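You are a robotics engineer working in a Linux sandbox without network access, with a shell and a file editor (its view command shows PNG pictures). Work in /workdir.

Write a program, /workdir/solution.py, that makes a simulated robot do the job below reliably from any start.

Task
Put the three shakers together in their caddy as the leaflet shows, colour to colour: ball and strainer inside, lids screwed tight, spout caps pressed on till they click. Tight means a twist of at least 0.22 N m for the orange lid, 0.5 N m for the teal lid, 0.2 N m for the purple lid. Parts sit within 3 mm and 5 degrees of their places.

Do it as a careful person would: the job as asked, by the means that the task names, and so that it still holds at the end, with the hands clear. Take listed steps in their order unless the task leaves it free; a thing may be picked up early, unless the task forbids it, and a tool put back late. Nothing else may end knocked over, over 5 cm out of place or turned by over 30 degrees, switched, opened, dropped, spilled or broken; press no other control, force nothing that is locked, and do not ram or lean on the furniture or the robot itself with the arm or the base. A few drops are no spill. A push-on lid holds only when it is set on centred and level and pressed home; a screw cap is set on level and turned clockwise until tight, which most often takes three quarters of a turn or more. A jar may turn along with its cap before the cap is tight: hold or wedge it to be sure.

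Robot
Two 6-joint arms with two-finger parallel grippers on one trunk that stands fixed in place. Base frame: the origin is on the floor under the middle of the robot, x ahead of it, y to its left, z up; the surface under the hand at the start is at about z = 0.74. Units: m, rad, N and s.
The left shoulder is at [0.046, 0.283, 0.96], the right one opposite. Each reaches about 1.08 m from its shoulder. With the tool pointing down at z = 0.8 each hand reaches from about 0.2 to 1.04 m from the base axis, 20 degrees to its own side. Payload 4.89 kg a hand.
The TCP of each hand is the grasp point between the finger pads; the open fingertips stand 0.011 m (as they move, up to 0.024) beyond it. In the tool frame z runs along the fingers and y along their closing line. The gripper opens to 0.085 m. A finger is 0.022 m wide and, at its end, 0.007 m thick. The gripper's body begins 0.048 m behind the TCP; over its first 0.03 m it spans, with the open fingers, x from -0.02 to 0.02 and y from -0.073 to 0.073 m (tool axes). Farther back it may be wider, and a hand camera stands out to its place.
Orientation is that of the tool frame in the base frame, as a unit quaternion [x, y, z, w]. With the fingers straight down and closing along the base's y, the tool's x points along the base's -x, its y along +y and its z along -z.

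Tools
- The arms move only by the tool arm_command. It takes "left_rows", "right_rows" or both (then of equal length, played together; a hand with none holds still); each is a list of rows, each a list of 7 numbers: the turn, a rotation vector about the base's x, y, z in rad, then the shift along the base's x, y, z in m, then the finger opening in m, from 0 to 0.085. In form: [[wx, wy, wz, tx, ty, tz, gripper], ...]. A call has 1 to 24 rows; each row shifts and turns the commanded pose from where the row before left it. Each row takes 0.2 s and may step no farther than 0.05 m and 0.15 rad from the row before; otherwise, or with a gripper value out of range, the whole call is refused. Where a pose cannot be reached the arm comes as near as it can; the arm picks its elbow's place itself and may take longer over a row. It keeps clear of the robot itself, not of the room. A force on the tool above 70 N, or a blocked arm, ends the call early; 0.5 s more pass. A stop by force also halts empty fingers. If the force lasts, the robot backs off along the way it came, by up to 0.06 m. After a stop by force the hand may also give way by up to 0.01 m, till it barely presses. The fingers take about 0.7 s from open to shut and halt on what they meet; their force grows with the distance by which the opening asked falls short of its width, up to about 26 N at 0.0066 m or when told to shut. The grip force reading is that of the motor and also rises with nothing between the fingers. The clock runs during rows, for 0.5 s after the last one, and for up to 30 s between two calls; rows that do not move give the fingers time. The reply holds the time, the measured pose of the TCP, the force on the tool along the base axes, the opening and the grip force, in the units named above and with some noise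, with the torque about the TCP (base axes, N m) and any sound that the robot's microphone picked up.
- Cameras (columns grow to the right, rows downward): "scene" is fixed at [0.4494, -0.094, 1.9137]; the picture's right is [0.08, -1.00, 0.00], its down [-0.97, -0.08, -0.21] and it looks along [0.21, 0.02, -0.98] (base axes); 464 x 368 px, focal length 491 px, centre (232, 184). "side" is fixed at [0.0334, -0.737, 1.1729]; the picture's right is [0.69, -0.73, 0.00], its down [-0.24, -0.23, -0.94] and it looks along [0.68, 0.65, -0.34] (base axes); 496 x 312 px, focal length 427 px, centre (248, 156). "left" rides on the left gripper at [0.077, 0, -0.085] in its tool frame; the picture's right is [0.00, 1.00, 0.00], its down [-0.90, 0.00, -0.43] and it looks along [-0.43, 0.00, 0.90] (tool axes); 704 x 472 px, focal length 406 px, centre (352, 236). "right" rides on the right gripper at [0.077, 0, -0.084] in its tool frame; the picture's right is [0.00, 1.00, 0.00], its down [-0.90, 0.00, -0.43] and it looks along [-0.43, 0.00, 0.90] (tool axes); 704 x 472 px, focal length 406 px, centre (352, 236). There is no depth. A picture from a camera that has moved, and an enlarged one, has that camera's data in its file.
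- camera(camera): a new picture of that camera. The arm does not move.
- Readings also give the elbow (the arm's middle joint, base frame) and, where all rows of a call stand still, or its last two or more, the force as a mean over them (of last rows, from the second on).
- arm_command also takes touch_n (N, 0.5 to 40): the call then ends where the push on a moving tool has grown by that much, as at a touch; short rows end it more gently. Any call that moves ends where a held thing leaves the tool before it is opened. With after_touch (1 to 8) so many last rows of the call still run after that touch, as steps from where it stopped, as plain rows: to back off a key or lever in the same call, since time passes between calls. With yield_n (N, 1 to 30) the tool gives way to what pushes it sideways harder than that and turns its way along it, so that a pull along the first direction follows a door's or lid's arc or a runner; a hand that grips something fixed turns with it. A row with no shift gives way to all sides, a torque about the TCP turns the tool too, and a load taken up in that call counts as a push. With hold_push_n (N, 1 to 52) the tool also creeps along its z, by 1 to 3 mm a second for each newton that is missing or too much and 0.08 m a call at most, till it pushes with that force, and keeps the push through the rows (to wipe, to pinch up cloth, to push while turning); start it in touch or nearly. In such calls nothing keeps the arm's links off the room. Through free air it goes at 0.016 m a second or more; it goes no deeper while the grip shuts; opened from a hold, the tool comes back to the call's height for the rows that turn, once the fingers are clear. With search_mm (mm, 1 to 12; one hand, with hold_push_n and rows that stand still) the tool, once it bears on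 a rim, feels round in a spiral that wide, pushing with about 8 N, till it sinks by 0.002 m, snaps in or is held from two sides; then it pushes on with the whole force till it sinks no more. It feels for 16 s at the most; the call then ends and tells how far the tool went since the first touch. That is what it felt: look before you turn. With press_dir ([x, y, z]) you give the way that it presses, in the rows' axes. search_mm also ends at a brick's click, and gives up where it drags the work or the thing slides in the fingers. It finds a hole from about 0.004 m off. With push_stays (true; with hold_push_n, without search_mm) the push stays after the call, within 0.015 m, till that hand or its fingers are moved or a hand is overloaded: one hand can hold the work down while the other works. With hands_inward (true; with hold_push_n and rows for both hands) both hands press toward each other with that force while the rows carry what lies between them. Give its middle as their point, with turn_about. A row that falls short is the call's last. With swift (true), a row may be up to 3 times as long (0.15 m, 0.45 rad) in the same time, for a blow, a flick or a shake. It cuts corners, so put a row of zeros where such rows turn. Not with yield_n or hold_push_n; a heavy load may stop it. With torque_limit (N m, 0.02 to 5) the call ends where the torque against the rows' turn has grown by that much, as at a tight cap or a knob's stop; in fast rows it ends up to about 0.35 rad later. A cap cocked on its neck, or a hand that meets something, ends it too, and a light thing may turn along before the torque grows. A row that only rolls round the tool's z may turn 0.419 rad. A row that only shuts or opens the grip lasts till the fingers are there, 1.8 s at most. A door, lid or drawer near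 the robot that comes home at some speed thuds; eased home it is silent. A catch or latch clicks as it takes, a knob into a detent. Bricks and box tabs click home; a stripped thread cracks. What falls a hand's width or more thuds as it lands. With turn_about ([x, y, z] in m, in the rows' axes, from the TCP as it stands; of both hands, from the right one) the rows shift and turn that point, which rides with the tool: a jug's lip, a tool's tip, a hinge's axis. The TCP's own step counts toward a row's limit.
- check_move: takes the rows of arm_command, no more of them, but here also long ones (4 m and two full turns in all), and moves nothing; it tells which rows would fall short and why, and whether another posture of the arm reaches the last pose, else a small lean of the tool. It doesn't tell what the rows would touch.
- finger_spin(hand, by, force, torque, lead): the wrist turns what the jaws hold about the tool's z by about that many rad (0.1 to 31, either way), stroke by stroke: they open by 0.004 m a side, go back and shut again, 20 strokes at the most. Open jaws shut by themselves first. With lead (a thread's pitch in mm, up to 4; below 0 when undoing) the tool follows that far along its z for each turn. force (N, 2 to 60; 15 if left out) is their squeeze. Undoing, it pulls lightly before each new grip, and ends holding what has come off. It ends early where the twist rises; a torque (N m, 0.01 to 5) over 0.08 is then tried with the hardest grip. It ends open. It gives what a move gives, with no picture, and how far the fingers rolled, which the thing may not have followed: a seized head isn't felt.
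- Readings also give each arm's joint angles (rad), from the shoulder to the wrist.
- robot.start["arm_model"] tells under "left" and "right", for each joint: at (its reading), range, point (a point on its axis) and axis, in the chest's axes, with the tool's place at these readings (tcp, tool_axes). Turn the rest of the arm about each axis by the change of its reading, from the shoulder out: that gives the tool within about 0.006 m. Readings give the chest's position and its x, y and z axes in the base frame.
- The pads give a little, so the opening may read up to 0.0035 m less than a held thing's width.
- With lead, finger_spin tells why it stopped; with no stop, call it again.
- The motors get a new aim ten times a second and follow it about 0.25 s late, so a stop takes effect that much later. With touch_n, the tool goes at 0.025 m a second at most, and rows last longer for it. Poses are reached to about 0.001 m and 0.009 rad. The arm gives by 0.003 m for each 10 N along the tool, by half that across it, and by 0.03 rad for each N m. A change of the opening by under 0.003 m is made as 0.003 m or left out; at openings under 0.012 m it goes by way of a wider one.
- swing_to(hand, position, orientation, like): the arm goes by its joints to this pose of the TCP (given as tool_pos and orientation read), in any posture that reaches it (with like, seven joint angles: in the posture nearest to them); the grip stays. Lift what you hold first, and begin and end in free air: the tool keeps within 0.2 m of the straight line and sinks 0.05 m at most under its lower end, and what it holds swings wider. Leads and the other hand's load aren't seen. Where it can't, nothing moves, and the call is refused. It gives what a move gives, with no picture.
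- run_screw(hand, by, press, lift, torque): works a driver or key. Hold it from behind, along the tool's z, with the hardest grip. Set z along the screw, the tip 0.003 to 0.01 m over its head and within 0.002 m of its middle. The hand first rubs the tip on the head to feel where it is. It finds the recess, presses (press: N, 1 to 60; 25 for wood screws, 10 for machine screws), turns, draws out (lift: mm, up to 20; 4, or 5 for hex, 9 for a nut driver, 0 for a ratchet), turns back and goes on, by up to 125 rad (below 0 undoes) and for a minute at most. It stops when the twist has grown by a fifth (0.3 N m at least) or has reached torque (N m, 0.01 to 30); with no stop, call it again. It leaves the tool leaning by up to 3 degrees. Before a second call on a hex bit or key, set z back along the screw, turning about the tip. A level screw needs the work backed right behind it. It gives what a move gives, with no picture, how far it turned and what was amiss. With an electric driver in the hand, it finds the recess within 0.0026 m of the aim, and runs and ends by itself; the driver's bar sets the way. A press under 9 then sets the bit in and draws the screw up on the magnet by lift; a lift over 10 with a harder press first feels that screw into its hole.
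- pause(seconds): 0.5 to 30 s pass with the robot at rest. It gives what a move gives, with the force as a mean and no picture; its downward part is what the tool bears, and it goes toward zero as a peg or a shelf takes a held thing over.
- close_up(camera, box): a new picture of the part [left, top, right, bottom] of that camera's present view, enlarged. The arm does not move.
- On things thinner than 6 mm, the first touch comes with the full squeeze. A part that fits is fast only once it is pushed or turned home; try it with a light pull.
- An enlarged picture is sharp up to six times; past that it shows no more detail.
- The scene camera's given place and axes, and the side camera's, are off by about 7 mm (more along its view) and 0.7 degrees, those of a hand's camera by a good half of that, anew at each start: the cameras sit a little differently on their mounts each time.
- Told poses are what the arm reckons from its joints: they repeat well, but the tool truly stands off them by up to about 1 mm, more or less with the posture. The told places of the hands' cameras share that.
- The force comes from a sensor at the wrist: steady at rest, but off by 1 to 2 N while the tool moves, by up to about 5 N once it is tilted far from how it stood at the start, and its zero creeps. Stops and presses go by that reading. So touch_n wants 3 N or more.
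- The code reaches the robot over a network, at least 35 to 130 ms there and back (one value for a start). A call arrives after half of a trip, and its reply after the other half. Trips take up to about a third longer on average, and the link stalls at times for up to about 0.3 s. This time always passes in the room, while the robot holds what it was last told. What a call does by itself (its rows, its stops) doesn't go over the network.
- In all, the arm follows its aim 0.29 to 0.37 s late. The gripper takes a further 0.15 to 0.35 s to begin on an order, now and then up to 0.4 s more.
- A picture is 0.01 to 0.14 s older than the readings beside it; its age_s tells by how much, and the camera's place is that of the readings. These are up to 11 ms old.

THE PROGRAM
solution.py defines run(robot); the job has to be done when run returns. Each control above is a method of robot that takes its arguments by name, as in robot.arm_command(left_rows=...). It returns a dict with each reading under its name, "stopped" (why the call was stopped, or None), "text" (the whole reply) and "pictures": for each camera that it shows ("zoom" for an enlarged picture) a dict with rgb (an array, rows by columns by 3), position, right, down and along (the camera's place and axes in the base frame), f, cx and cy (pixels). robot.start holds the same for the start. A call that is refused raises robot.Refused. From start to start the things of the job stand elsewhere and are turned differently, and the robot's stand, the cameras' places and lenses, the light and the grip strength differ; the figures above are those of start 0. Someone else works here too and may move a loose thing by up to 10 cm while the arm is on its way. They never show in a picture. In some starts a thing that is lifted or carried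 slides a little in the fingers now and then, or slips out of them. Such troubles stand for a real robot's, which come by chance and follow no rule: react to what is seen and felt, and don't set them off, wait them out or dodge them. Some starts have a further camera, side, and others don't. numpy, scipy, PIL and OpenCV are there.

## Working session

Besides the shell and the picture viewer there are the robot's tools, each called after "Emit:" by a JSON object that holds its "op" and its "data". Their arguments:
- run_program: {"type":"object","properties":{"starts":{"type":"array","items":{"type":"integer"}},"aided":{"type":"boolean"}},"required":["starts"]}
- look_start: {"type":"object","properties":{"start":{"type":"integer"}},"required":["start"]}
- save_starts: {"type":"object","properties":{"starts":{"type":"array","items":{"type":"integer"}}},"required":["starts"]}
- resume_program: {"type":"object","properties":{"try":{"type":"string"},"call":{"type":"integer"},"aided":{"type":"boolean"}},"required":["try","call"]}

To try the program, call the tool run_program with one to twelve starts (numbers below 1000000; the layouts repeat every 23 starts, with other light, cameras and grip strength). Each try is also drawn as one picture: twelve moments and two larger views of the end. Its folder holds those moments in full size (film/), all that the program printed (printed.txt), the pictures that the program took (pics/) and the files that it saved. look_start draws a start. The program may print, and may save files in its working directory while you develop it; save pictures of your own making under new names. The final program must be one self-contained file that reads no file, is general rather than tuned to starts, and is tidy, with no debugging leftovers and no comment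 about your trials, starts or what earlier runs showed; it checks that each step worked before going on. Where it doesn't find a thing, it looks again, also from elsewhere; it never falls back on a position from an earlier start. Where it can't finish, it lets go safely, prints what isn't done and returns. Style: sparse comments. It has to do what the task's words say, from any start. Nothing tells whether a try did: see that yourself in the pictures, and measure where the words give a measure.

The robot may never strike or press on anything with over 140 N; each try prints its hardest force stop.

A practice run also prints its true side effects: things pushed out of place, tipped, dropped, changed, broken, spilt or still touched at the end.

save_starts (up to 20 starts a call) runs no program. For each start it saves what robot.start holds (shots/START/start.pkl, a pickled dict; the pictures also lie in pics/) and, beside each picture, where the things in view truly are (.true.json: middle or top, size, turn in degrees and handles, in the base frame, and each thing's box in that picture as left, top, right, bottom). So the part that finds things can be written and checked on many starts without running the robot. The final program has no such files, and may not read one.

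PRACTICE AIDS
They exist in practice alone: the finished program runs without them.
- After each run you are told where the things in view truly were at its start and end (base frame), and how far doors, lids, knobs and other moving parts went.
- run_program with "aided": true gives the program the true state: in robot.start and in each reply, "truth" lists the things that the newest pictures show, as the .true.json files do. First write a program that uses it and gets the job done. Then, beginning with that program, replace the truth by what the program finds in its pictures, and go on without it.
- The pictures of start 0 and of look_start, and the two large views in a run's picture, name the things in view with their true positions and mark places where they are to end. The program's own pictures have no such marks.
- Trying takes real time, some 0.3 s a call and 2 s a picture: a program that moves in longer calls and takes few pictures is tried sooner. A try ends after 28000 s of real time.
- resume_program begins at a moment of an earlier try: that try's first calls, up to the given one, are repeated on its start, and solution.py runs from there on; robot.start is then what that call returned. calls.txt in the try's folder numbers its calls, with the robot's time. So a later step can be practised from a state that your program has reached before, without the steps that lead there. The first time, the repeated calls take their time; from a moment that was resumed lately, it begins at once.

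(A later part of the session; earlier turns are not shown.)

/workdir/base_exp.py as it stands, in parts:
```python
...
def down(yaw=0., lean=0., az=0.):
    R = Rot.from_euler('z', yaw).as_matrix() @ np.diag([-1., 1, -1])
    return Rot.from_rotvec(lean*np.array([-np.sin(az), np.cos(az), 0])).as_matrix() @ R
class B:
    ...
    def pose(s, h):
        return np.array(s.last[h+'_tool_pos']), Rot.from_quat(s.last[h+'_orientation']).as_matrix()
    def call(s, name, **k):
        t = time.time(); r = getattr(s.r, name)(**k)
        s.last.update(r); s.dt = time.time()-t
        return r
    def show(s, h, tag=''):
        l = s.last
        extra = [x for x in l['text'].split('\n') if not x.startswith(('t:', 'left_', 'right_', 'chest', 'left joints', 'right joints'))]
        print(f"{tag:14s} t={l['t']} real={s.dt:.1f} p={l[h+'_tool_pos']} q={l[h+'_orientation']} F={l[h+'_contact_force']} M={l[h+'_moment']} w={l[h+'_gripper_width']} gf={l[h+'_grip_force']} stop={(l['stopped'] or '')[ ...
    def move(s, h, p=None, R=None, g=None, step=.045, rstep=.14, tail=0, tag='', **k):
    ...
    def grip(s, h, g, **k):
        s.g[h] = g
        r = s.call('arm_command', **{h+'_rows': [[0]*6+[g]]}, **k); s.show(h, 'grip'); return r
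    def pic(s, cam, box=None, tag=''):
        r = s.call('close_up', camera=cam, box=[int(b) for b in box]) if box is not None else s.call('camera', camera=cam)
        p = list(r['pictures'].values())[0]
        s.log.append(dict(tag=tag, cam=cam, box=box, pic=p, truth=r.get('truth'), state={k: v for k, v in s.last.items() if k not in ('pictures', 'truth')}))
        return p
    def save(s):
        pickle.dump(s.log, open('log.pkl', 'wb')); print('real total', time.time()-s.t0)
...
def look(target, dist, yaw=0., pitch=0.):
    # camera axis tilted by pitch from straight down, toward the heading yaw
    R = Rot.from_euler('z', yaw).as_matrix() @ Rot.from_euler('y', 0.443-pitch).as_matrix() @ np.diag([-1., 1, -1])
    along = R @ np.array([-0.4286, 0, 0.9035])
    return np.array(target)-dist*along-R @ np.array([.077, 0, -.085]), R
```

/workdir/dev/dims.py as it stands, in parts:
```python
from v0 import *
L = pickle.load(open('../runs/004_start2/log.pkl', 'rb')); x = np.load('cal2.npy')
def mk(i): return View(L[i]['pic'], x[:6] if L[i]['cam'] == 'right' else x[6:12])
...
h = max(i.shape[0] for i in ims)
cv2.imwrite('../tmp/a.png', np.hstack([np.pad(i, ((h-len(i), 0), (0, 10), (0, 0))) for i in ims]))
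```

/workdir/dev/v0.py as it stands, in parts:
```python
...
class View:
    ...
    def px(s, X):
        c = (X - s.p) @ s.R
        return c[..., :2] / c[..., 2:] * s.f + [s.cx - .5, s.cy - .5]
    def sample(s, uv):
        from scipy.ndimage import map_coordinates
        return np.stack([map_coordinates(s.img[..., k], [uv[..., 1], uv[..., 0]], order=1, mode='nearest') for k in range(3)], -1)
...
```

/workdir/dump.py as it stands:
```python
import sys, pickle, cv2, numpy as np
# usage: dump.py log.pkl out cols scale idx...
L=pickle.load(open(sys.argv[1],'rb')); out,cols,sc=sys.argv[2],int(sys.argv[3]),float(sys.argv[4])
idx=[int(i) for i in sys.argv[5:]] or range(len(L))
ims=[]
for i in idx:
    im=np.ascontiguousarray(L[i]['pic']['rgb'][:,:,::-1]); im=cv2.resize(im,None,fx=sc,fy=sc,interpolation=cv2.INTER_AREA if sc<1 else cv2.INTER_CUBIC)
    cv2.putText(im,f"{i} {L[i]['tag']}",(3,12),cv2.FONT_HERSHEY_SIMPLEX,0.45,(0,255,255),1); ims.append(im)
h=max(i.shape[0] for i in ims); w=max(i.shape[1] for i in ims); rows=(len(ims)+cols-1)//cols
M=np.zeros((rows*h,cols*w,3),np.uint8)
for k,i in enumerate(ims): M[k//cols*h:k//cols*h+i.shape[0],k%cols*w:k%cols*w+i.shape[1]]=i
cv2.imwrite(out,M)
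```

View /workdir/tmp/a.png

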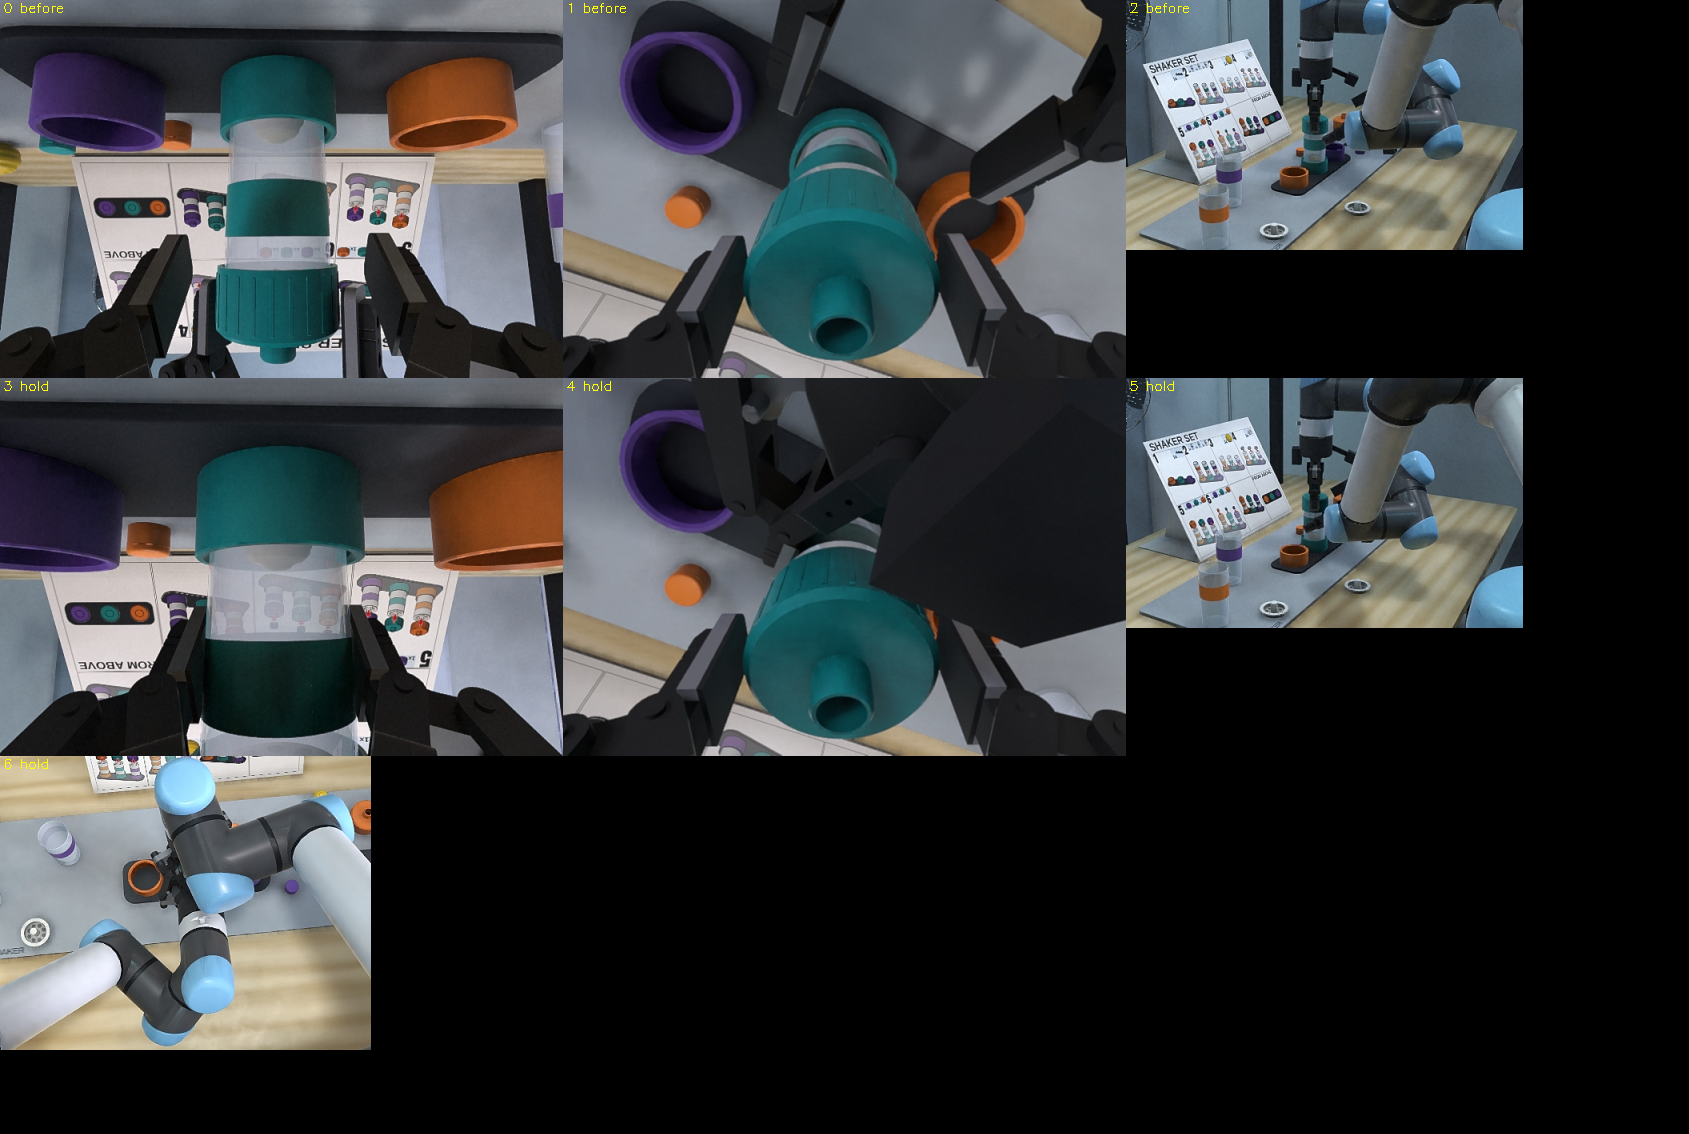

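```bash
cd /workdir; tail -2 runs/008_start2/calls.txt; cp base_exp.py solution.py; cat >> solution.py <<'E'
def run(robot):
    b = B(robot); h = 'right'; b.g[h] = 0; b.g['left'] = 0
    b.call('pause', seconds=.5); b.show(h)
    def tr():
        b.pic('scene', tag='truth'); print('   TRUTH', [(t['name'], t['centre'], t['yaw'], t['tilt']) for t in b.last['truth'] if t['name'] in ('teal lid', 'teal spout cap', 'shaker caddy')])
    W = np.array([.5835, -.1528, 0])
    b.grip(h, .07); b.grip('left', .068)
    p, R = b.pose('left'); b.move('left', p-R[:, 2]*.1); b.move('left', [.45, .2, 1.], down())
    b.move(h, W+[0, 0, .96], down())
    c = np.array([.676, -.337, 0])
    b.move(h, c+[0, 0, .96]); b.move(h, c+[0, 0, .85], g=.045); b.move(h, c+[0, 0, .776], tail=1); b.pic(h, tag='at cap'); b.grip(h, 0)
    b.move(h, c+[0, 0, .96]); b.move(h, W+[0, 0, .96]); b.move(h, W+[0, 0, .94], tail=1); b.pic(h, tag='cap over')
    b.move(h, W+[0, 0, .90], touch_n=4, step=.005); tr(); b.pic(h, tag='cap touch')
    for k in range(14):
        r = b.call('arm_command', right_rows=[[0, 0, 0, 0, 0, -.0015, 0]]+[[0]*7]*2); b.show(h, 'press')
        if r['right_contact_force'][2] > 33: break
    tr(); b.pic(h, tag='cap pressed')
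    b.call('arm_command', right_rows=[[0, 0, 0, 0, 0, .006, 0]]+[[0]*7]*2); b.show(h, 'relax')
    b.grip(h, .045); b.move(h, W+[0, 0, .99]); tr(); b.pic(h, tag='cap done')
    b.move(h, *look(W+[0, 0, .87], .22, 0, 1.1), tail=1); b.pic(h, box=[176, 118, 528, 354], tag='done side')
    b.move(h, [.55, -.17, 1.0], down(), g=.085)
    b.move('left', *look([.52, -.17, 1.08], .42, -np.pi/2, 1.2), tail=1); b.pic('left', tag='hand')
    b.move(h, None, down(-np.pi/2), tail=1); b.pic('left', tag='hand')
    b.grip(h, .03); b.pic('left', tag='hand')
    b.move(h, [.5, -.45, 1.05], down())
    for y in (.3, 0):
        b.move('left', [.55, y, 1.12], down(0, -1.9, 0), tail=1); b.pic('left', tag='room')
    b.save()
E
```

```text
145 177.4 s arm_command
146 177.5 s camera
```

Emit:
{"op": "resume_program", "data": {"try": "runs/008_start2", "call": 146, "aided": true}}

```text
start 2: the program ran to its end; ended at 246 s after 53 calls; force stops 0; side effects: none; picture: runs/009_start2/film.png
truly, at the start (base frame, m): shaker caddy middle [0.584, -0.152, 0.766], turned -91.0 degrees; orange shaker cup middle [0.584, 0.24, 0.803], turned 74.0 degrees; mixing ball middle [0.518, -0.389, 0.763], turned -104.0 degrees; white strainer middle [0.525, 0.047, 0.759], turned -55.0 degrees; teal shaker cup middle [0.672, 0.253, 0.803], turned 156.0 degrees; mixing ball middle [0.709, -0.412, 0.763], turned -115.0 degrees; white strainer middle [0.42, -0.027, 0.751], turned -173.0 degrees; purple shaker cup middle [0.658, 0.088, 0.803], turned -53.0 degrees; mixing ball middle [0.63, -0.415, 0.763], turned 120.0 degrees; white strainer middle [0.512, 0.154, 0.759], turned 110.0 degrees; orange lid middle [0.657, -0.49, 0.77], turned -154.0 degrees; orange spout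 cap middle [0.664, -0.235, 0.757], turned 87.0 degrees; teal lid middle [0.766, -0.52, 0.762], turned -144.0 degrees; teal spout cap middle [0.676, -0.337, 0.757], turned -128.0 degrees; purple lid middle [0.493, -0.661, 0.762], turned -176.0 degrees; purple spout cap middle [0.538, -0.327, 0.757], turned -169.0 degrees
truly, at the end (base frame, m): shaker caddy middle [0.584, -0.153, 0.766], turned -92.0 degrees; orange shaker cup middle [0.584, 0.24, 0.803], turned 74.0 degrees; mixing ball middle [0.589, -0.147, 0.773], turned 143.0 degrees; teal shaker cup middle [0.585, -0.153, 0.809], turned 44.0 degrees; mixing ball middle [0.709, -0.412, 0.763], turned -115.0 degrees; white strainer middle [0.42, -0.027, 0.751], turned -173.0 degrees; purple shaker cup middle [0.658, 0.088, 0.803], turned -53.0 degrees; mixing ball middle [0.63, -0.415, 0.763], turned 120.0 degrees; white strainer middle [0.512, 0.154, 0.759], turned 110.0 degrees; orange lid middle [0.657, -0.49, 0.77], turned -154.0 degrees; orange spout cap middle [0.664, -0.235, 0.757], turned 87.0 degrees; teal lid middle [0.585, -0.153, 0.874], turned -76.0 degrees; teal spout cap middle [0.585, -0.153, 0.893], turned -129.0 degrees; purple lid middle [0.493, -0.661, 0.762], turned -176.0 degrees; purple spout cap middle [0.538, -0.327, 0.757], turned -169.0 degrees; ball rest middle [0.579, -0.447, 0.752], turned -91.0 degrees
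0.1525, 0.9071] q=[0.002, 1.0, 0.002, 0.005] F=[-1.1, -0.4, 32.7] M=[-0.05, 0.0, 0.0] w=0.0256 gf=40.8 stop= []
press          t=219.3 real=1.7 p=[0.5851, -0.1525, 0.9071] q=[0.002, 1.0, 0.002, 0.005] F=[-1.4, -0.8, 35.3] M=[-0.03, 0.03, 0.0] w=0.0256 gf=40.6 stop= []
   TRUTH [('shaker caddy', [0.584, -0.152, 0.766], -92.0, 0), ('teal lid', [0.585, -0.153, 0.874], -76.0, 0), ('teal spout cap', [0.585, -0.153, 0.892], -129.0, 0)]
relax          t=220.8 real=1.8 p=[0.585, -0.1526, 0.9072] q=[0.002, 1.0, 0.002, 0.005] F=[0.1, -0.4, 24.6] M=[0.0, -0.03, 0.01] w=0.0256 gf=40.7 stop= []
grip           t=223.0 real=1.7 p=[0.5849, -0.1527, 0.9075] q=[0.002, 1.0, 0.002, 0.005] F=[-0.3, -0.6, 0.0] M=[0.06, -0.07, -0.02] w=0.0452 gf=0.0 stop= []
move           t=224.1 real=0.5 p=[0.5823, -0.1525, 0.9788] q=[0.002, 1.0, 0.002, 0.002] F=[-0.2, -0.6, -0.2] M=[0.07, -0.01, -0.03] w=0.0452 gf=0.0 stop= []
   TRUTH [('shaker caddy', [0.584, -0.153, 0.766], -92.0, 0), ('teal lid', [0.585, -0.153, 0.874], -76.0, 0), ('teal spout cap', [0.585, -0.153, 0.893], -129.0, 0)]
move           t=226.2 real=1.0 p=[0.4999, -0.1539, 0.9499] q=[0.001, 0.947, 0.001, 0.32] F=[0.6, 1.5, -2.0] M=[-0.18, -0.08, -0.08] w=0.0452 gf=0.1 stop= []
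move           t=228.1 real=0.9 p=[0.5499, -0.1695, 0.9996] q=[-0.001, 1.0, 0.0, -0.001] F=[-0.4, -1.1, -0.4] M=[0.13, -0.08, -0.01] w=0.0851 gf=0.1 stop= []
move           t=231.6 real=1.7 p=[0.5195, 0.1071, 1.2235] q=[0.657, 0.657, -0.262, 0.261] F=[-1.1, 0.2, -0.7] M=[-0.19, -0.1, 0.09] w=0.0684 gf=0.2 stop= []
move           t=235.0 real=1.5 p=[0.5499, -0.1696, 0.9995] q=[0.707, 0.707, 0.0, -0.001] F=[-0.5, 0.0, -0.6] M=[0.0, -0.08, 0.01] w=0.0851 gf=0.0 stop= []
grip           t=236.6 real=0.9 p=[0.5499, -0.1696, 0.9995] q=[0.706, 0.708, 0.0, -0.001] F=[-0.6, -0.2, -0.6] M=[0.04, -0.08, 0.01] w=0.0296 gf=0.0 stop= []
move           t=240.0 real=1.5 p=[0.4998, -0.4509, 1.0499] q=[0.0, 1.0, 0.001, 0.002] F=[-0.5, -0.2, -0.3] M=[0.05, -0.07, 0.01] w=0.0296 gf=0.0 stop= []
move           t=243.5 real=1.8 p=[0.5488, 0.2909, 1.1262] q=[0.04, 0.599, -0.015, 0.799] F=[3.2, 5.0, 1.4] M=[0.15, 0.09, -0.71] w=0.0684 gf=0.1 stop= ['left hand out of reach, approached as far as the arm can: row 14 (row 14: joint 4 at its end (1 is at the shoulder); short by 0.011 m and 0.087 rad)']
move           t=245.9 real=1.3 p=[0.5501, -0.0008, 1.1197] q=[0.0, 0.584, 0.003, 0.812] F=[3.6, 5.1, 1.3] M=[0.17, 0.06, -0.69] w=0.0684 gf=0.1 stop= []
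real total 67.33530306816101
```

```bash
cd /workdir; d=$(ls -d runs/* | tail -1); echo $d; cat $d/printed.txt | cut -c1-230 | sed -n 10,40p; python3 dump.py $d/log.pkl tmp/a.png 3 0.8 $(python3 -c "
import pickle;L=pickle.load(open('$d/log.pkl','rb'));print(*[i for i,l in enumerate(L) if l['tag']!='truth'])")
```

```text
runs/009_start2
grip           t=193.4 real=1.3 p=[0.6766, -0.3372, 0.7758] q=[0.002, 1.0, 0.004, -0.002] F=[-0.3, -0.3, -0.1] M=[0.02, -0.06, 0.01] w=0.0256 gf=40.5 stop= []
move           t=195.1 real=1.4 p=[0.6756, -0.337, 0.9596] q=[0.002, 1.0, 0.004, -0.003] F=[-0.1, -0.3, -0.5] M=[0.05, 0.0, -0.01] w=0.0256 gf=40.8 stop= []
move           t=196.9 real=1.6 p=[0.584, -0.153, 0.9599] q=[0.002, 1.0, 0.001, -0.001] F=[-0.3, -0.8, -0.4] M=[0.14, -0.06, 0.0] w=0.0256 gf=40.5 stop= []
move           t=198.0 real=1.3 p=[0.5834, -0.1529, 0.9405] q=[0.002, 1.0, 0.002, 0.0] F=[-0.4, -0.4, -0.2] M=[0.05, -0.07, -0.02] w=0.0256 gf=40.9 stop= []
move           t=200.4 real=2.7 p=[0.5835, -0.153, 0.9121] q=[0.002, 1.0, 0.002, -0.001] F=[-0.5, -0.3, 1.2] M=[0.09, -0.02, 0.0] w=0.0256 gf=41.2 stop=stopped in row 9 (right hand): the force on the tool changed by as much as was
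   TRUTH [('shaker caddy', [0.583, -0.153, 0.766], -92.0, 0), ('teal lid', [0.583, -0.153, 0.874], -76.0, 0), ('teal spout cap', [0.583, -0.153, 0.894], -128.0, 0)]
press          t=201.9 real=1.6 p=[0.5836, -0.1529, 0.9119] q=[0.002, 1.0, 0.002, 0.0] F=[-0.3, -0.6, 4.1] M=[0.1, 0.04, 0.01] w=0.0256 gf=41.1 stop= []
press          t=203.2 real=1.7 p=[0.5838, -0.1528, 0.9118] q=[0.002, 1.0, 0.002, 0.0] F=[-0.3, -0.4, 6.7] M=[0.05, 0.06, 0.0] w=0.0256 gf=40.9 stop= []
press          t=204.6 real=1.7 p=[0.584, -0.1528, 0.9116] q=[0.002, 1.0, 0.002, 0.0] F=[-0.8, -0.6, 8.9] M=[0.08, 0.02, 0.0] w=0.0256 gf=40.9 stop= []
press          t=205.9 real=2.1 p=[0.5833, -0.1522, 0.9104] q=[0.002, 1.0, 0.002, -0.001] F=[-1.2, -0.7, 11.7] M=[0.05, 0.12, 0.0] w=0.0256 gf=40.6 stop= ['heard: snap']
press          t=207.2 real=1.8 p=[0.5836, -0.1526, 0.9103] q=[0.002, 1.0, 0.003, -0.001] F=[-1.1, -0.1, 13.4] M=[0.13, 0.17, 0.0] w=0.0256 gf=40.6 stop= []
press          t=208.6 real=1.7 p=[0.5843, -0.1525, 0.9105] q=[0.002, 1.0, 0.002, 0.0] F=[-2.2, -1.1, 18.0] M=[0.12, 0.11, 0.01] w=0.0256 gf=41.3 stop= []
press          t=209.9 real=2.0 p=[0.5841, -0.1528, 0.9104] q=[0.002, 1.0, 0.003, 0.001] F=[-1.3, -0.5, 20.3] M=[0.13, 0.1, 0.01] w=0.0256 gf=40.5 stop= []
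press          t=211.3 real=1.6 p=[0.5843, -0.1523, 0.9104] q=[0.002, 1.0, 0.002, 0.002] F=[-1.3, -1.5, 24.5] M=[0.05, 0.14, 0.0] w=0.0256 gf=40.3 stop= []
press          t=212.6 real=1.6 p=[0.5846, -0.1526, 0.9103] q=[0.002, 1.0, 0.003, 0.003] F=[-1.3, -0.9, 26.5] M=[0.08, 0.12, 0.01] w=0.0256 gf=40.6 stop= []
press          t=213.9 real=1.6 p=[0.5851, -0.1527, 0.91] q=[0.002, 1.0, 0.003, 0.003] F=[-2.0, -0.3, 28.8] M=[0.03, 0.04, 0.0] w=0.0256 gf=41.1 stop= []
press          t=215.3 real=1.5 p=[0.585, -0.1526, 0.9088] q=[0.002, 1.0, 0.002, 0.005] F=[-1.1, -0.7, 29.9] M=[0.04, 0.04, 0.01] w=0.0256 gf=40.4 stop= []
press          t=216.6 real=1.6 p=[0.5848, -0.1525, 0.9074] q=[0.002, 1.0, 0.002, 0.005] F=[-1.2, -0.7, 29.9] M=[0.03, -0.06, 0.01] w=0.0256 gf=40.4 stop= []
press          t=218.0 real=1.7 p=[0.5849, -0.1525, 0.9071] q=[0.002, 1.0, 0.002, 0.005] F=[-1.1, -0.4, 32.7] M=[-0.05, 0.0, 0.0] w=0.0256 gf=40.8 stop= []
press          t=219.3 real=1.7 p=[0.5851, -0.1525, 0.9071] q=[0.002, 1.0, 0.002, 0.005] F=[-1.4, -0.8, 35.3] M=[-0.03, 0.03, 0.0] w=0.0256 gf=40.6 stop= []
   TRUTH [('shaker caddy', [0.584, -0.152, 0.766], -92.0, 0), ('teal lid', [0.585, -0.153, 0.874], -76.0, 0), ('teal spout cap', [0.585, -0.153, 0.892], -129.0, 0)]
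relax          t=220.8 real=1.8 p=[0.585, -0.1526, 0.9072] q=[0.002, 1.0, 0.002, 0.005] F=[0.1, -0.4, 24.6] M=[0.0, -0.03, 0.01] w=0.0256 gf=40.7 stop= []
grip           t=223.0 real=1.7 p=[0.5849, -0.1527, 0.9075] q=[0.002, 1.0, 0.002, 0.005] F=[-0.3, -0.6, 0.0] M=[0.06, -0.07, -0.02] w=0.0452 gf=0.0 stop= []
move           t=224.1 real=0.5 p=[0.5823, -0.1525, 0.9788] q=[0.002, 1.0, 0.002, 0.002] F=[-0.2, -0.6, -0.2] M=[0.07, -0.01, -0.03] w=0.0452 gf=0.0 stop= []
   TRUTH [('shaker caddy', [0.584, -0.153, 0.766], -92.0, 0), ('teal lid', [0.585, -0.153, 0.874], -76.0, 0), ('teal spout cap', [0.585, -0.153, 0.893], -129.0, 0)]
move           t=226.2 real=1.0 p=[0.4999, -0.1539, 0.9499] q=[0.001, 0.947, 0.001, 0.32] F=[0.6, 1.5, -2.0] M=[-0.18, -0.08, -0.08] w=0.0452 gf=0.1 stop= []
move           t=228.1 real=0.9 p=[0.5499, -0.1695, 0.9996] q=[-0.001, 1.0, 0.0, -0.001] F=[-0.4, -1.1, -0.4] M=[0.13, -0.08, -0.01] w=0.0851 gf=0.1 stop= []
move           t=231.6 real=1.7 p=[0.5195, 0.1071, 1.2235] q=[0.657, 0.657, -0.262, 0.261] F=[-1.1, 0.2, -0.7] M=[-0.19, -0.1, 0.09] w=0.0684 gf=0.2 stop= []
move           t=235.0 real=1.5 p=[0.5499, -0.1696, 0.9995] q=[0.707, 0.707, 0.0, -0.001] F=[-0.5, 0.0, -0.6] M=[0.0, -0.08, 0.01] w=0.0851 gf=0.0 stop= []
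grip           t=236.6 real=0.9 p=[0.5499, -0.1696, 0.9995] q=[0.706, 0.708, 0.0, -0.001] F=[-0.6, -0.2, -0.6] M=[0.04, -0.08, 0.01] w=0.0296 gf=0.0 stop= []
move           t=240.0 real=1.5 p=[0.4998, -0.4509, 1.0499] q=[0.0, 1.0, 0.001, 0.002] F=[-0.5, -0.2, -0.3] M=[0.05, -0.07, 0.01] w=0.0296 gf=0.0 stop= []
```

View /workdir/tmp/a.png

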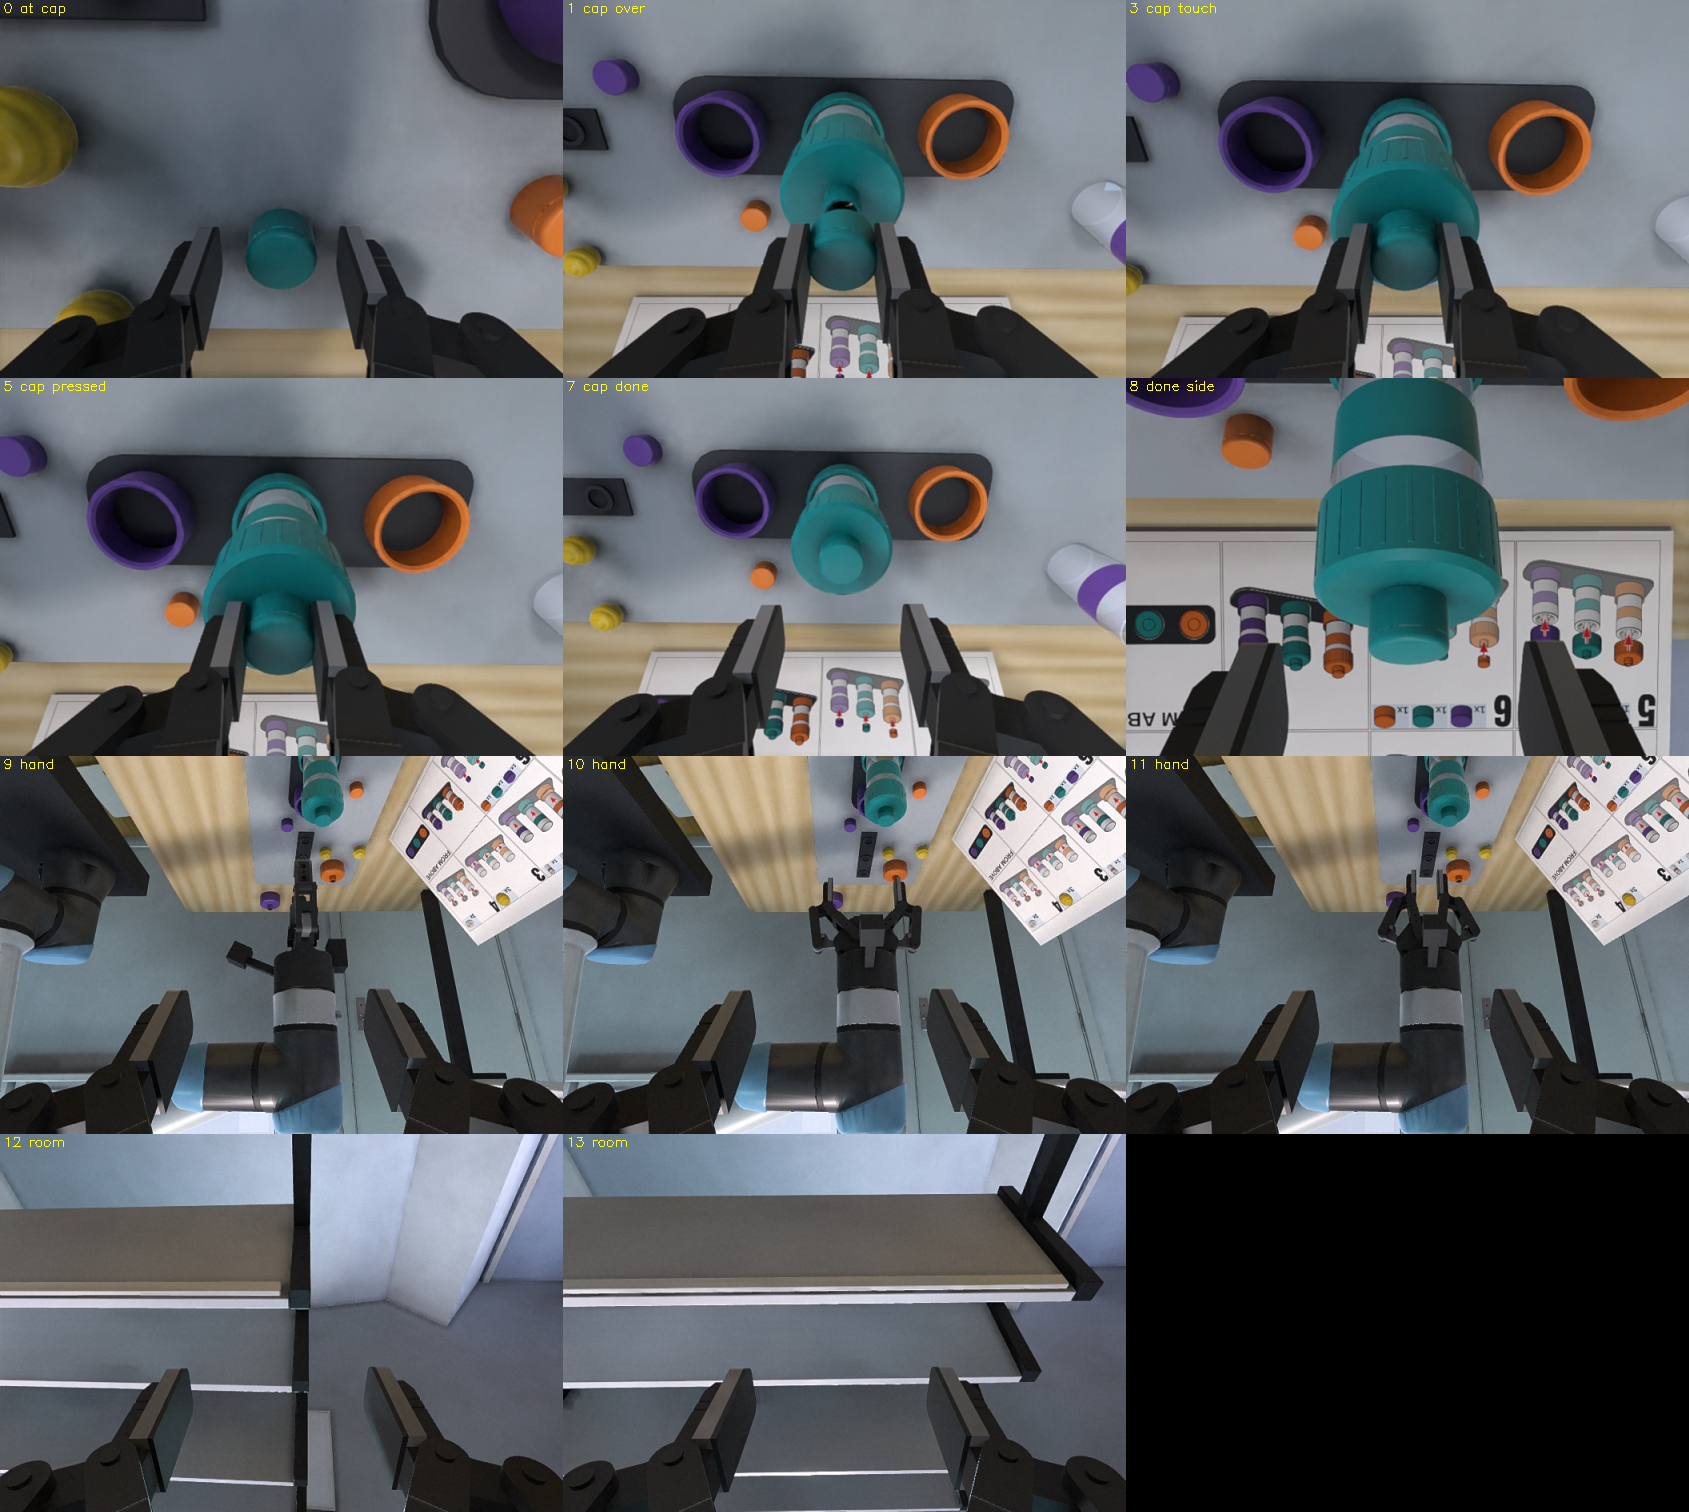

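```bash
cd /workdir/dev; cat > meas.py <<'E'
from v0 import *
L = pickle.load(open('../runs/009_start2/log.pkl', 'rb')); x = np.load('cal2.npy')
def mk(L, i): return View(L[i]['pic'], x[:6] if L[i]['cam'] == 'right' else x[6:12])
def ray(v, u): d = v.R @ np.array([(u[0]+.5-v.cx)/v.f, (u[1]+.5-v.cy)/v.f, 1]); return d/np.linalg.norm(d)
def tri(obs):
    A = np.zeros((3, 3)); b = np.zeros(3)
    for v, u in obs: d = ray(v, u); P = np.eye(3)-np.outer(d, d); A += P; b += P @ v.p
    return np.linalg.solve(A, b)
a, b = mk(L, 12), mk(L, 13)
print('shelf corner', tri([(a, (300/.8, (1303-1134)/.8)), (b, ((1088-563)/.8, (1294-1134)/.8))]))
print('shelf2 corner', tri([(a, (301/.8, (1388-1134)/.8)), (b, ((1031-563)/.8, (1377-1134)/.8))]))
# rectify the hand
ims = []
for i, ax in ((9, 0), (10, 1), (11, 1)):
    v = mk(L, i); s = L[i]['state']; p = np.array(s['right_tool_pos']); R = Rot.from_quat(s['right_orientation']).as_matrix()
    h, z = np.meshgrid(np.arange(-.11, .11, .0004), np.arange(-.31, .04, .0004))
    X = p + h[..., None]*R[:, ax] + z[..., None]*R[:, 2]
    im = (v.sample(v.px(X))/255)**.55*255
    im = np.ascontiguousarray(im[..., ::-1]).astype(np.uint8)
    for k in range(-10, 11, 2): c = int((k*.01+.11)/.0004); im[::6, c] = (0, 255, 255); cv2.putText(im, str(k), (c, 870), 0, .4, (0, 0, 255))
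    for k in range(-30, 4, 2): c = int((k*.01+.31)/.0004); im[c, ::6] = (0, 255, 255); cv2.putText(im, str(k), (0, c), 0, .4, (0, 0, 255))
    ims.append(im)
cv2.imwrite('../tmp/a.png', np.hstack(ims))
L4 = pickle.load(open('../runs/004_start2/log.pkl', 'rb'))
r = mk(L4, 24); s = mk(L, 9)
cv2.imwrite('../tmp/b.png', np.hstack([r.rgb[..., ::-1], s.rgb[..., ::-1]]))
def onz(v, u, z): d = ray(v, u); return v.p + d*(z-v.p[2])/d[2]
c = [((1167-1126)/.8, (1205-1134)/.8), ((1421-1126)/.8, (1207-1134)/.8), ((1185-1126)/.8, (1380-1134)/.8), ((1419-1126)/.8, (1378-1134)/.8)]
print('leaflet bottom', onz(r, c[0], .742), onz(r, c[1], .742))
print('leaflet bottom right', tri([(r, c[0]), (s, (389/.8, (840-756)/.8))]), 'top right', tri([(r, c[2]), (s, (477/.8, (945-756)/.8))]))
print('leg foot', onz(r, ((1536-1126)/.8, (1260-1134)/.8), .74), onz(s, (430/.8, (893-756)/.8), .74))
print('table edge', onz(s, (186/.8, (910-756)/.8), .74), onz(s, (420/.8, (910-756)/.8), .74), onz(s, (90/.8, (760-756)/.8), .74))
E
python3 meas.py; python3 - <<'E'
import json,glob
for i in range(23):
    seen={}
    for f in glob.glob(f'/workdir/shots/{i}/pics/*.true.json'):
        for t in json.load(open(f))['things']:
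            if not any(k in t['name'] for k in ('lid','cap','cup','mixing','strainer')): seen[t['name']]=(t['centre'],t['size'],t['yaw'])
    print(i,seen)
E
```

```text
shelf corner [0.7869 0.2941 1.2663]
shelf2 corner [0.7885 0.2953 1.4347]
leaflet bottom [ 0.777 -0.388  0.742] [0.782  0.0324 0.742 ]
leaflet bottom right [ 0.7759 -0.388   0.7455] top right [ 0.9237 -0.39    1.0048]
leg foot [0.9544 0.2948 0.74  ] [ 0.9864 -0.6476  0.74  ]
table edge [ 0.2135 -0.7585  0.74  ] [ 1.0033 -0.7631  0.74  ] [ 0.2001 -0.1895  0.74  ]
0 {'shaker caddy': ([0.745, -0.02, 0.766], [0.28, 0.084, 0.036], -90.0)}
1 {'shaker caddy': ([0.645, 0.03, 0.766], [0.28, 0.084, 0.036], -90.0)}
2 {'shaker caddy': ([0.584, -0.152, 0.766], [0.28, 0.084, 0.036], -91.0)}
3 {'shaker caddy': ([0.645, -0.07, 0.766], [0.28, 0.084, 0.036], -90.0)}
4 {'shaker caddy': ([0.595, -0.07, 0.766], [0.28, 0.084, 0.036], -90.0)}
5 {'shaker caddy': ([0.695, 0.03, 0.766], [0.28, 0.084, 0.036], -90.0)}
6 {'shaker caddy': ([0.595, -0.02, 0.766], [0.28, 0.084, 0.036], -90.0)}
7 {'shaker caddy': ([0.582, -0.126, 0.766], [0.28, 0.084, 0.036], -90.0)}
8 {'shaker caddy': ([0.638, -0.121, 0.766], [0.28, 0.084, 0.036], -89.0)}
9 {'shaker caddy': ([0.595, 0.03, 0.766], [0.28, 0.084, 0.036], -90.0)}
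10 {'shaker caddy': ([0.595, -0.17, 0.766], [0.28, 0.084, 0.036], -90.0)}
11 {'shaker caddy': ([0.695, -0.02, 0.766], [0.28, 0.084, 0.036], -90.0)}
12 {'shaker caddy': ([0.645, -0.07, 0.766], [0.28, 0.084, 0.036], -90.0)}
13 {'shaker caddy': ([0.595, -0.17, 0.766], [0.28, 0.084, 0.036], -90.0)}
14 {'shaker caddy': ([0.595, -0.12, 0.766], [0.28, 0.084, 0.036], -90.0)}
15 {'shaker caddy': ([0.645, -0.02, 0.766], [0.28, 0.084, 0.036], -90.0)}
16 {'shaker caddy': ([0.645, -0.12, 0.766], [0.28, 0.084, 0.036], -90.0)}
17 {'shaker caddy': ([0.595, -0.07, 0.766], [0.28, 0.084, 0.036], -90.0)}
18 {'shaker caddy': ([0.645, -0.02, 0.766], [0.28, 0.084, 0.036], -90.0)}
19 {'shaker caddy': ([0.695, -0.12, 0.766], [0.28, 0.084, 0.036], -90.0)}
20 {'shaker caddy': ([0.595, -0.17, 0.766], [0.28, 0.084, 0.036], -90.0)}
21 {'shaker caddy': ([0.645, -0.12, 0.766], [0.28, 0.084, 0.036], -90.0)}
22 {'shaker caddy': ([0.595, -0.12, 0.766], [0.28, 0.084, 0.036], -90.0)}
```

View /workdir/tmp/a.png

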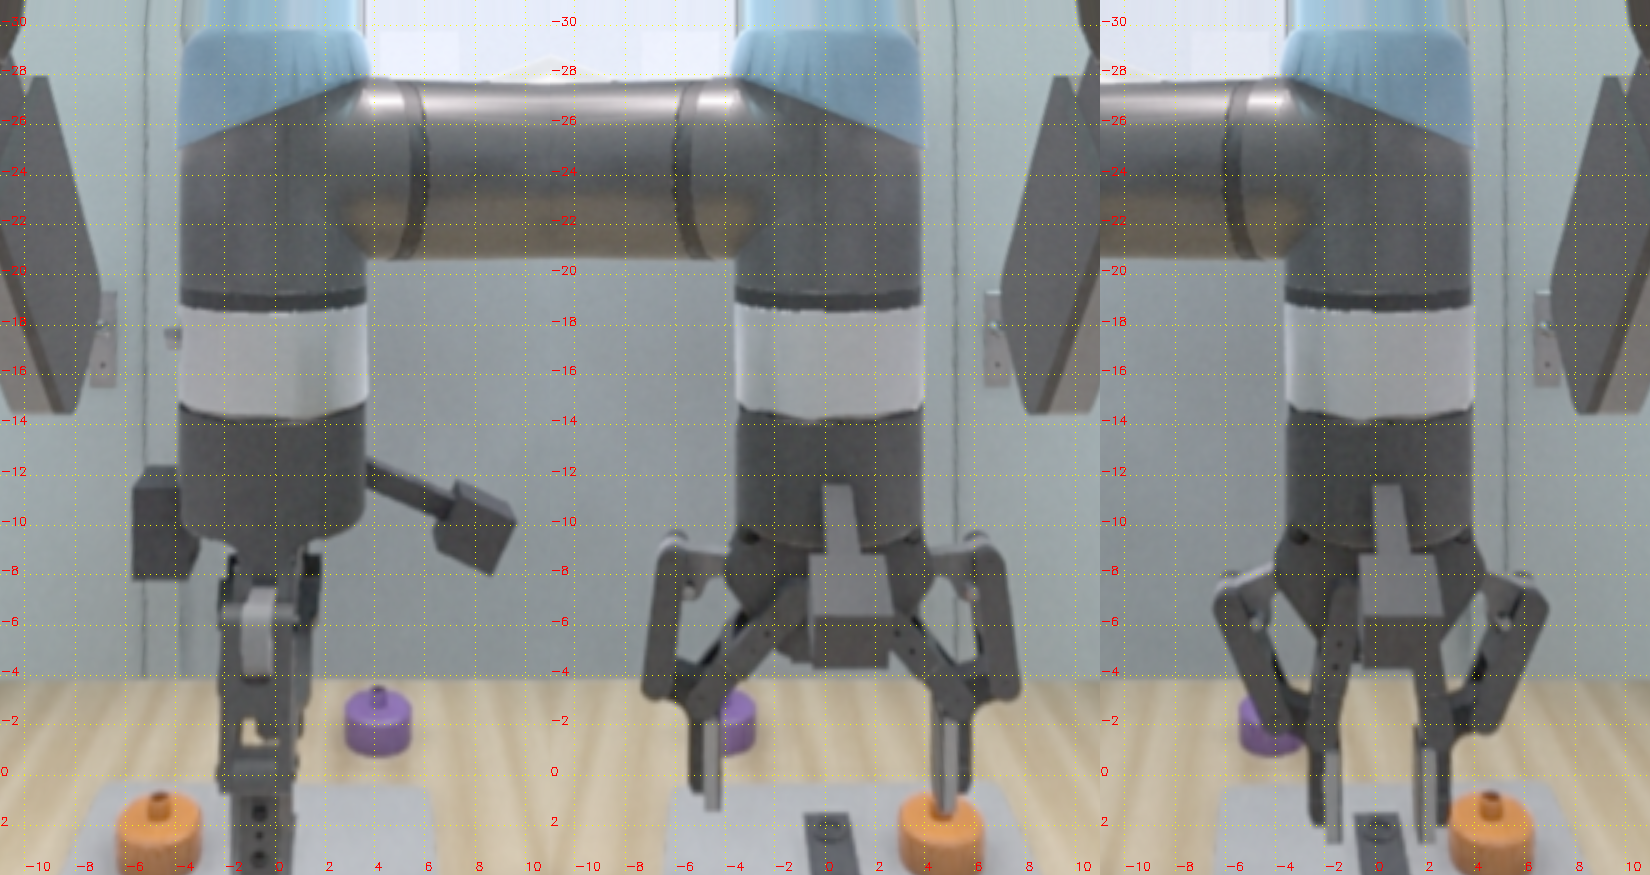

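```bash
cd /workdir; cp base_exp.py solution.py; cat >> solution.py <<'E'
def run(robot):
    b = B(robot); T = robot.start['truth']
    def get(name, k=0): return np.array([t for t in T if t['name'] == name][k]['centre'])
    def tr(c):
        b.pic('scene', tag='truth'); print('   TRUTH', [(t['name'], t['centre'], t['yaw'], t['tilt']) for t in b.last['truth'] if t['name'] in (c+' lid', c+' shaker cup')])
    def at(h, xy, z, R=None, **k): return b.move(h, [xy[0], xy[1], z], down() if R is None else R, **k)
    C = np.array([.583, -.1524, 0]); d = np.array([.024, .9997, 0])*.095
    W = {'orange': C+d, 'purple': C-d}
    at('right', [.55, -.5], 1.02)
    for c in W:
        h = 'left'; p = get(c+' shaker cup')
        at(h, p, .97); at(h, p, .846, g=.07, tail=1); b.grip(h, 0); at(h, p, .97); at(h, W[c], .97 if c == 'orange' else .95); at(h, W[c], .895, tail=1)
        at(h, W[c], .845, touch_n=5, step=.01); b.grip(h, .07); at(h, W[c], .95)
        if c == 'orange': W2 = dict(W)
        at(h, [.62, -.15 if c == 'purple' else .05], .97)
    at('left', [.45, .2], 1.0)
    for c in W:
        h = 'right'; p = get(c+' lid'); z0 = p[2]-.0225
        at(h, p, .93, g=.08); at(h, p, z0+.029, tail=1); b.grip(h, 0); at(h, p, .95); at(h, W[c], .95); at(h, W[c], .905, tail=1)
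        at(h, W[c], .87, touch_n=5, step=.005); tr(c)
        b.grip(h, .07); tr(c)
        if c == 'orange':
            for s in range(2):
                q = b.last['right_joint angles'][6]; n = int(np.ceil((q+2.9)/.4))
                b.call('arm_command', right_rows=[[0, 0, (q+2.9)/n, 0, 0, 0, .07]]*n); b.show(h, 'back'); b.grip(h, 0)
                b.call('arm_command', right_rows=[[0, 0, -.4, 0, 0, 0, 0]]*14, hold_push_n=5, torque_limit=.15); b.show(h, 'stroke'); print(b.last['text'][-330:]); tr(c)
                b.grip(h, .07)
        else:
            r = b.call('finger_spin', hand='right', by=11., lead=4., force=25.); b.show(h, 'spin'); tr(c)
        q = b.last['right_joint angles'][6]
        n = int(np.ceil(abs(q-.2)/.4)); b.call('arm_command', right_rows=[[0, 0, (q-.2)/n, 0, 0, 0, .07]]*n); b.g[h] = .07
        at(h, W[c], .96)
    for c in W:
        h = 'right'
        at(h, W[c], .96, down(.4)); at(h, W[c], .88, down(.4), tail=1)
        R = down(0, -np.radians(57), 0); z = R[:, 2]; P = W[c] + [0, 0, .812] - z*.008
        b.move('left', P - z*.12+[0, 0, .03], R, g=.066); b.move('left', P - z*.04, R); b.move('left', P, R, touch_n=5, step=.01)
        b.grip('left', 0); b.grip(h, 0); b.call('pause', seconds=1); b.show(h); tr(c)
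        tot = 0
        for k in range(28):
            a = .03
            r = b.call('arm_command', right_rows=[[0, 0, -a, 0, 0, 0, 0]]+[[0]*7]*3); tot += a
            print(f"  {tot:.2f} M {r['right_moment']} F {r['right_contact_force']} left {r['left_moment'][2]} q6 {r['right_joint angles'][6]}", [x for x in r['text'].split('\n') if 'heard' in x])
            if k % 6 == 5: tr(c)
        tr(c)
        b.grip(h, .07); b.grip('left', .066); b.move('left', P - z*.12, R); at(h, W[c], .96); tr(c)
    b.save()
E
```

```text
(no output)
```

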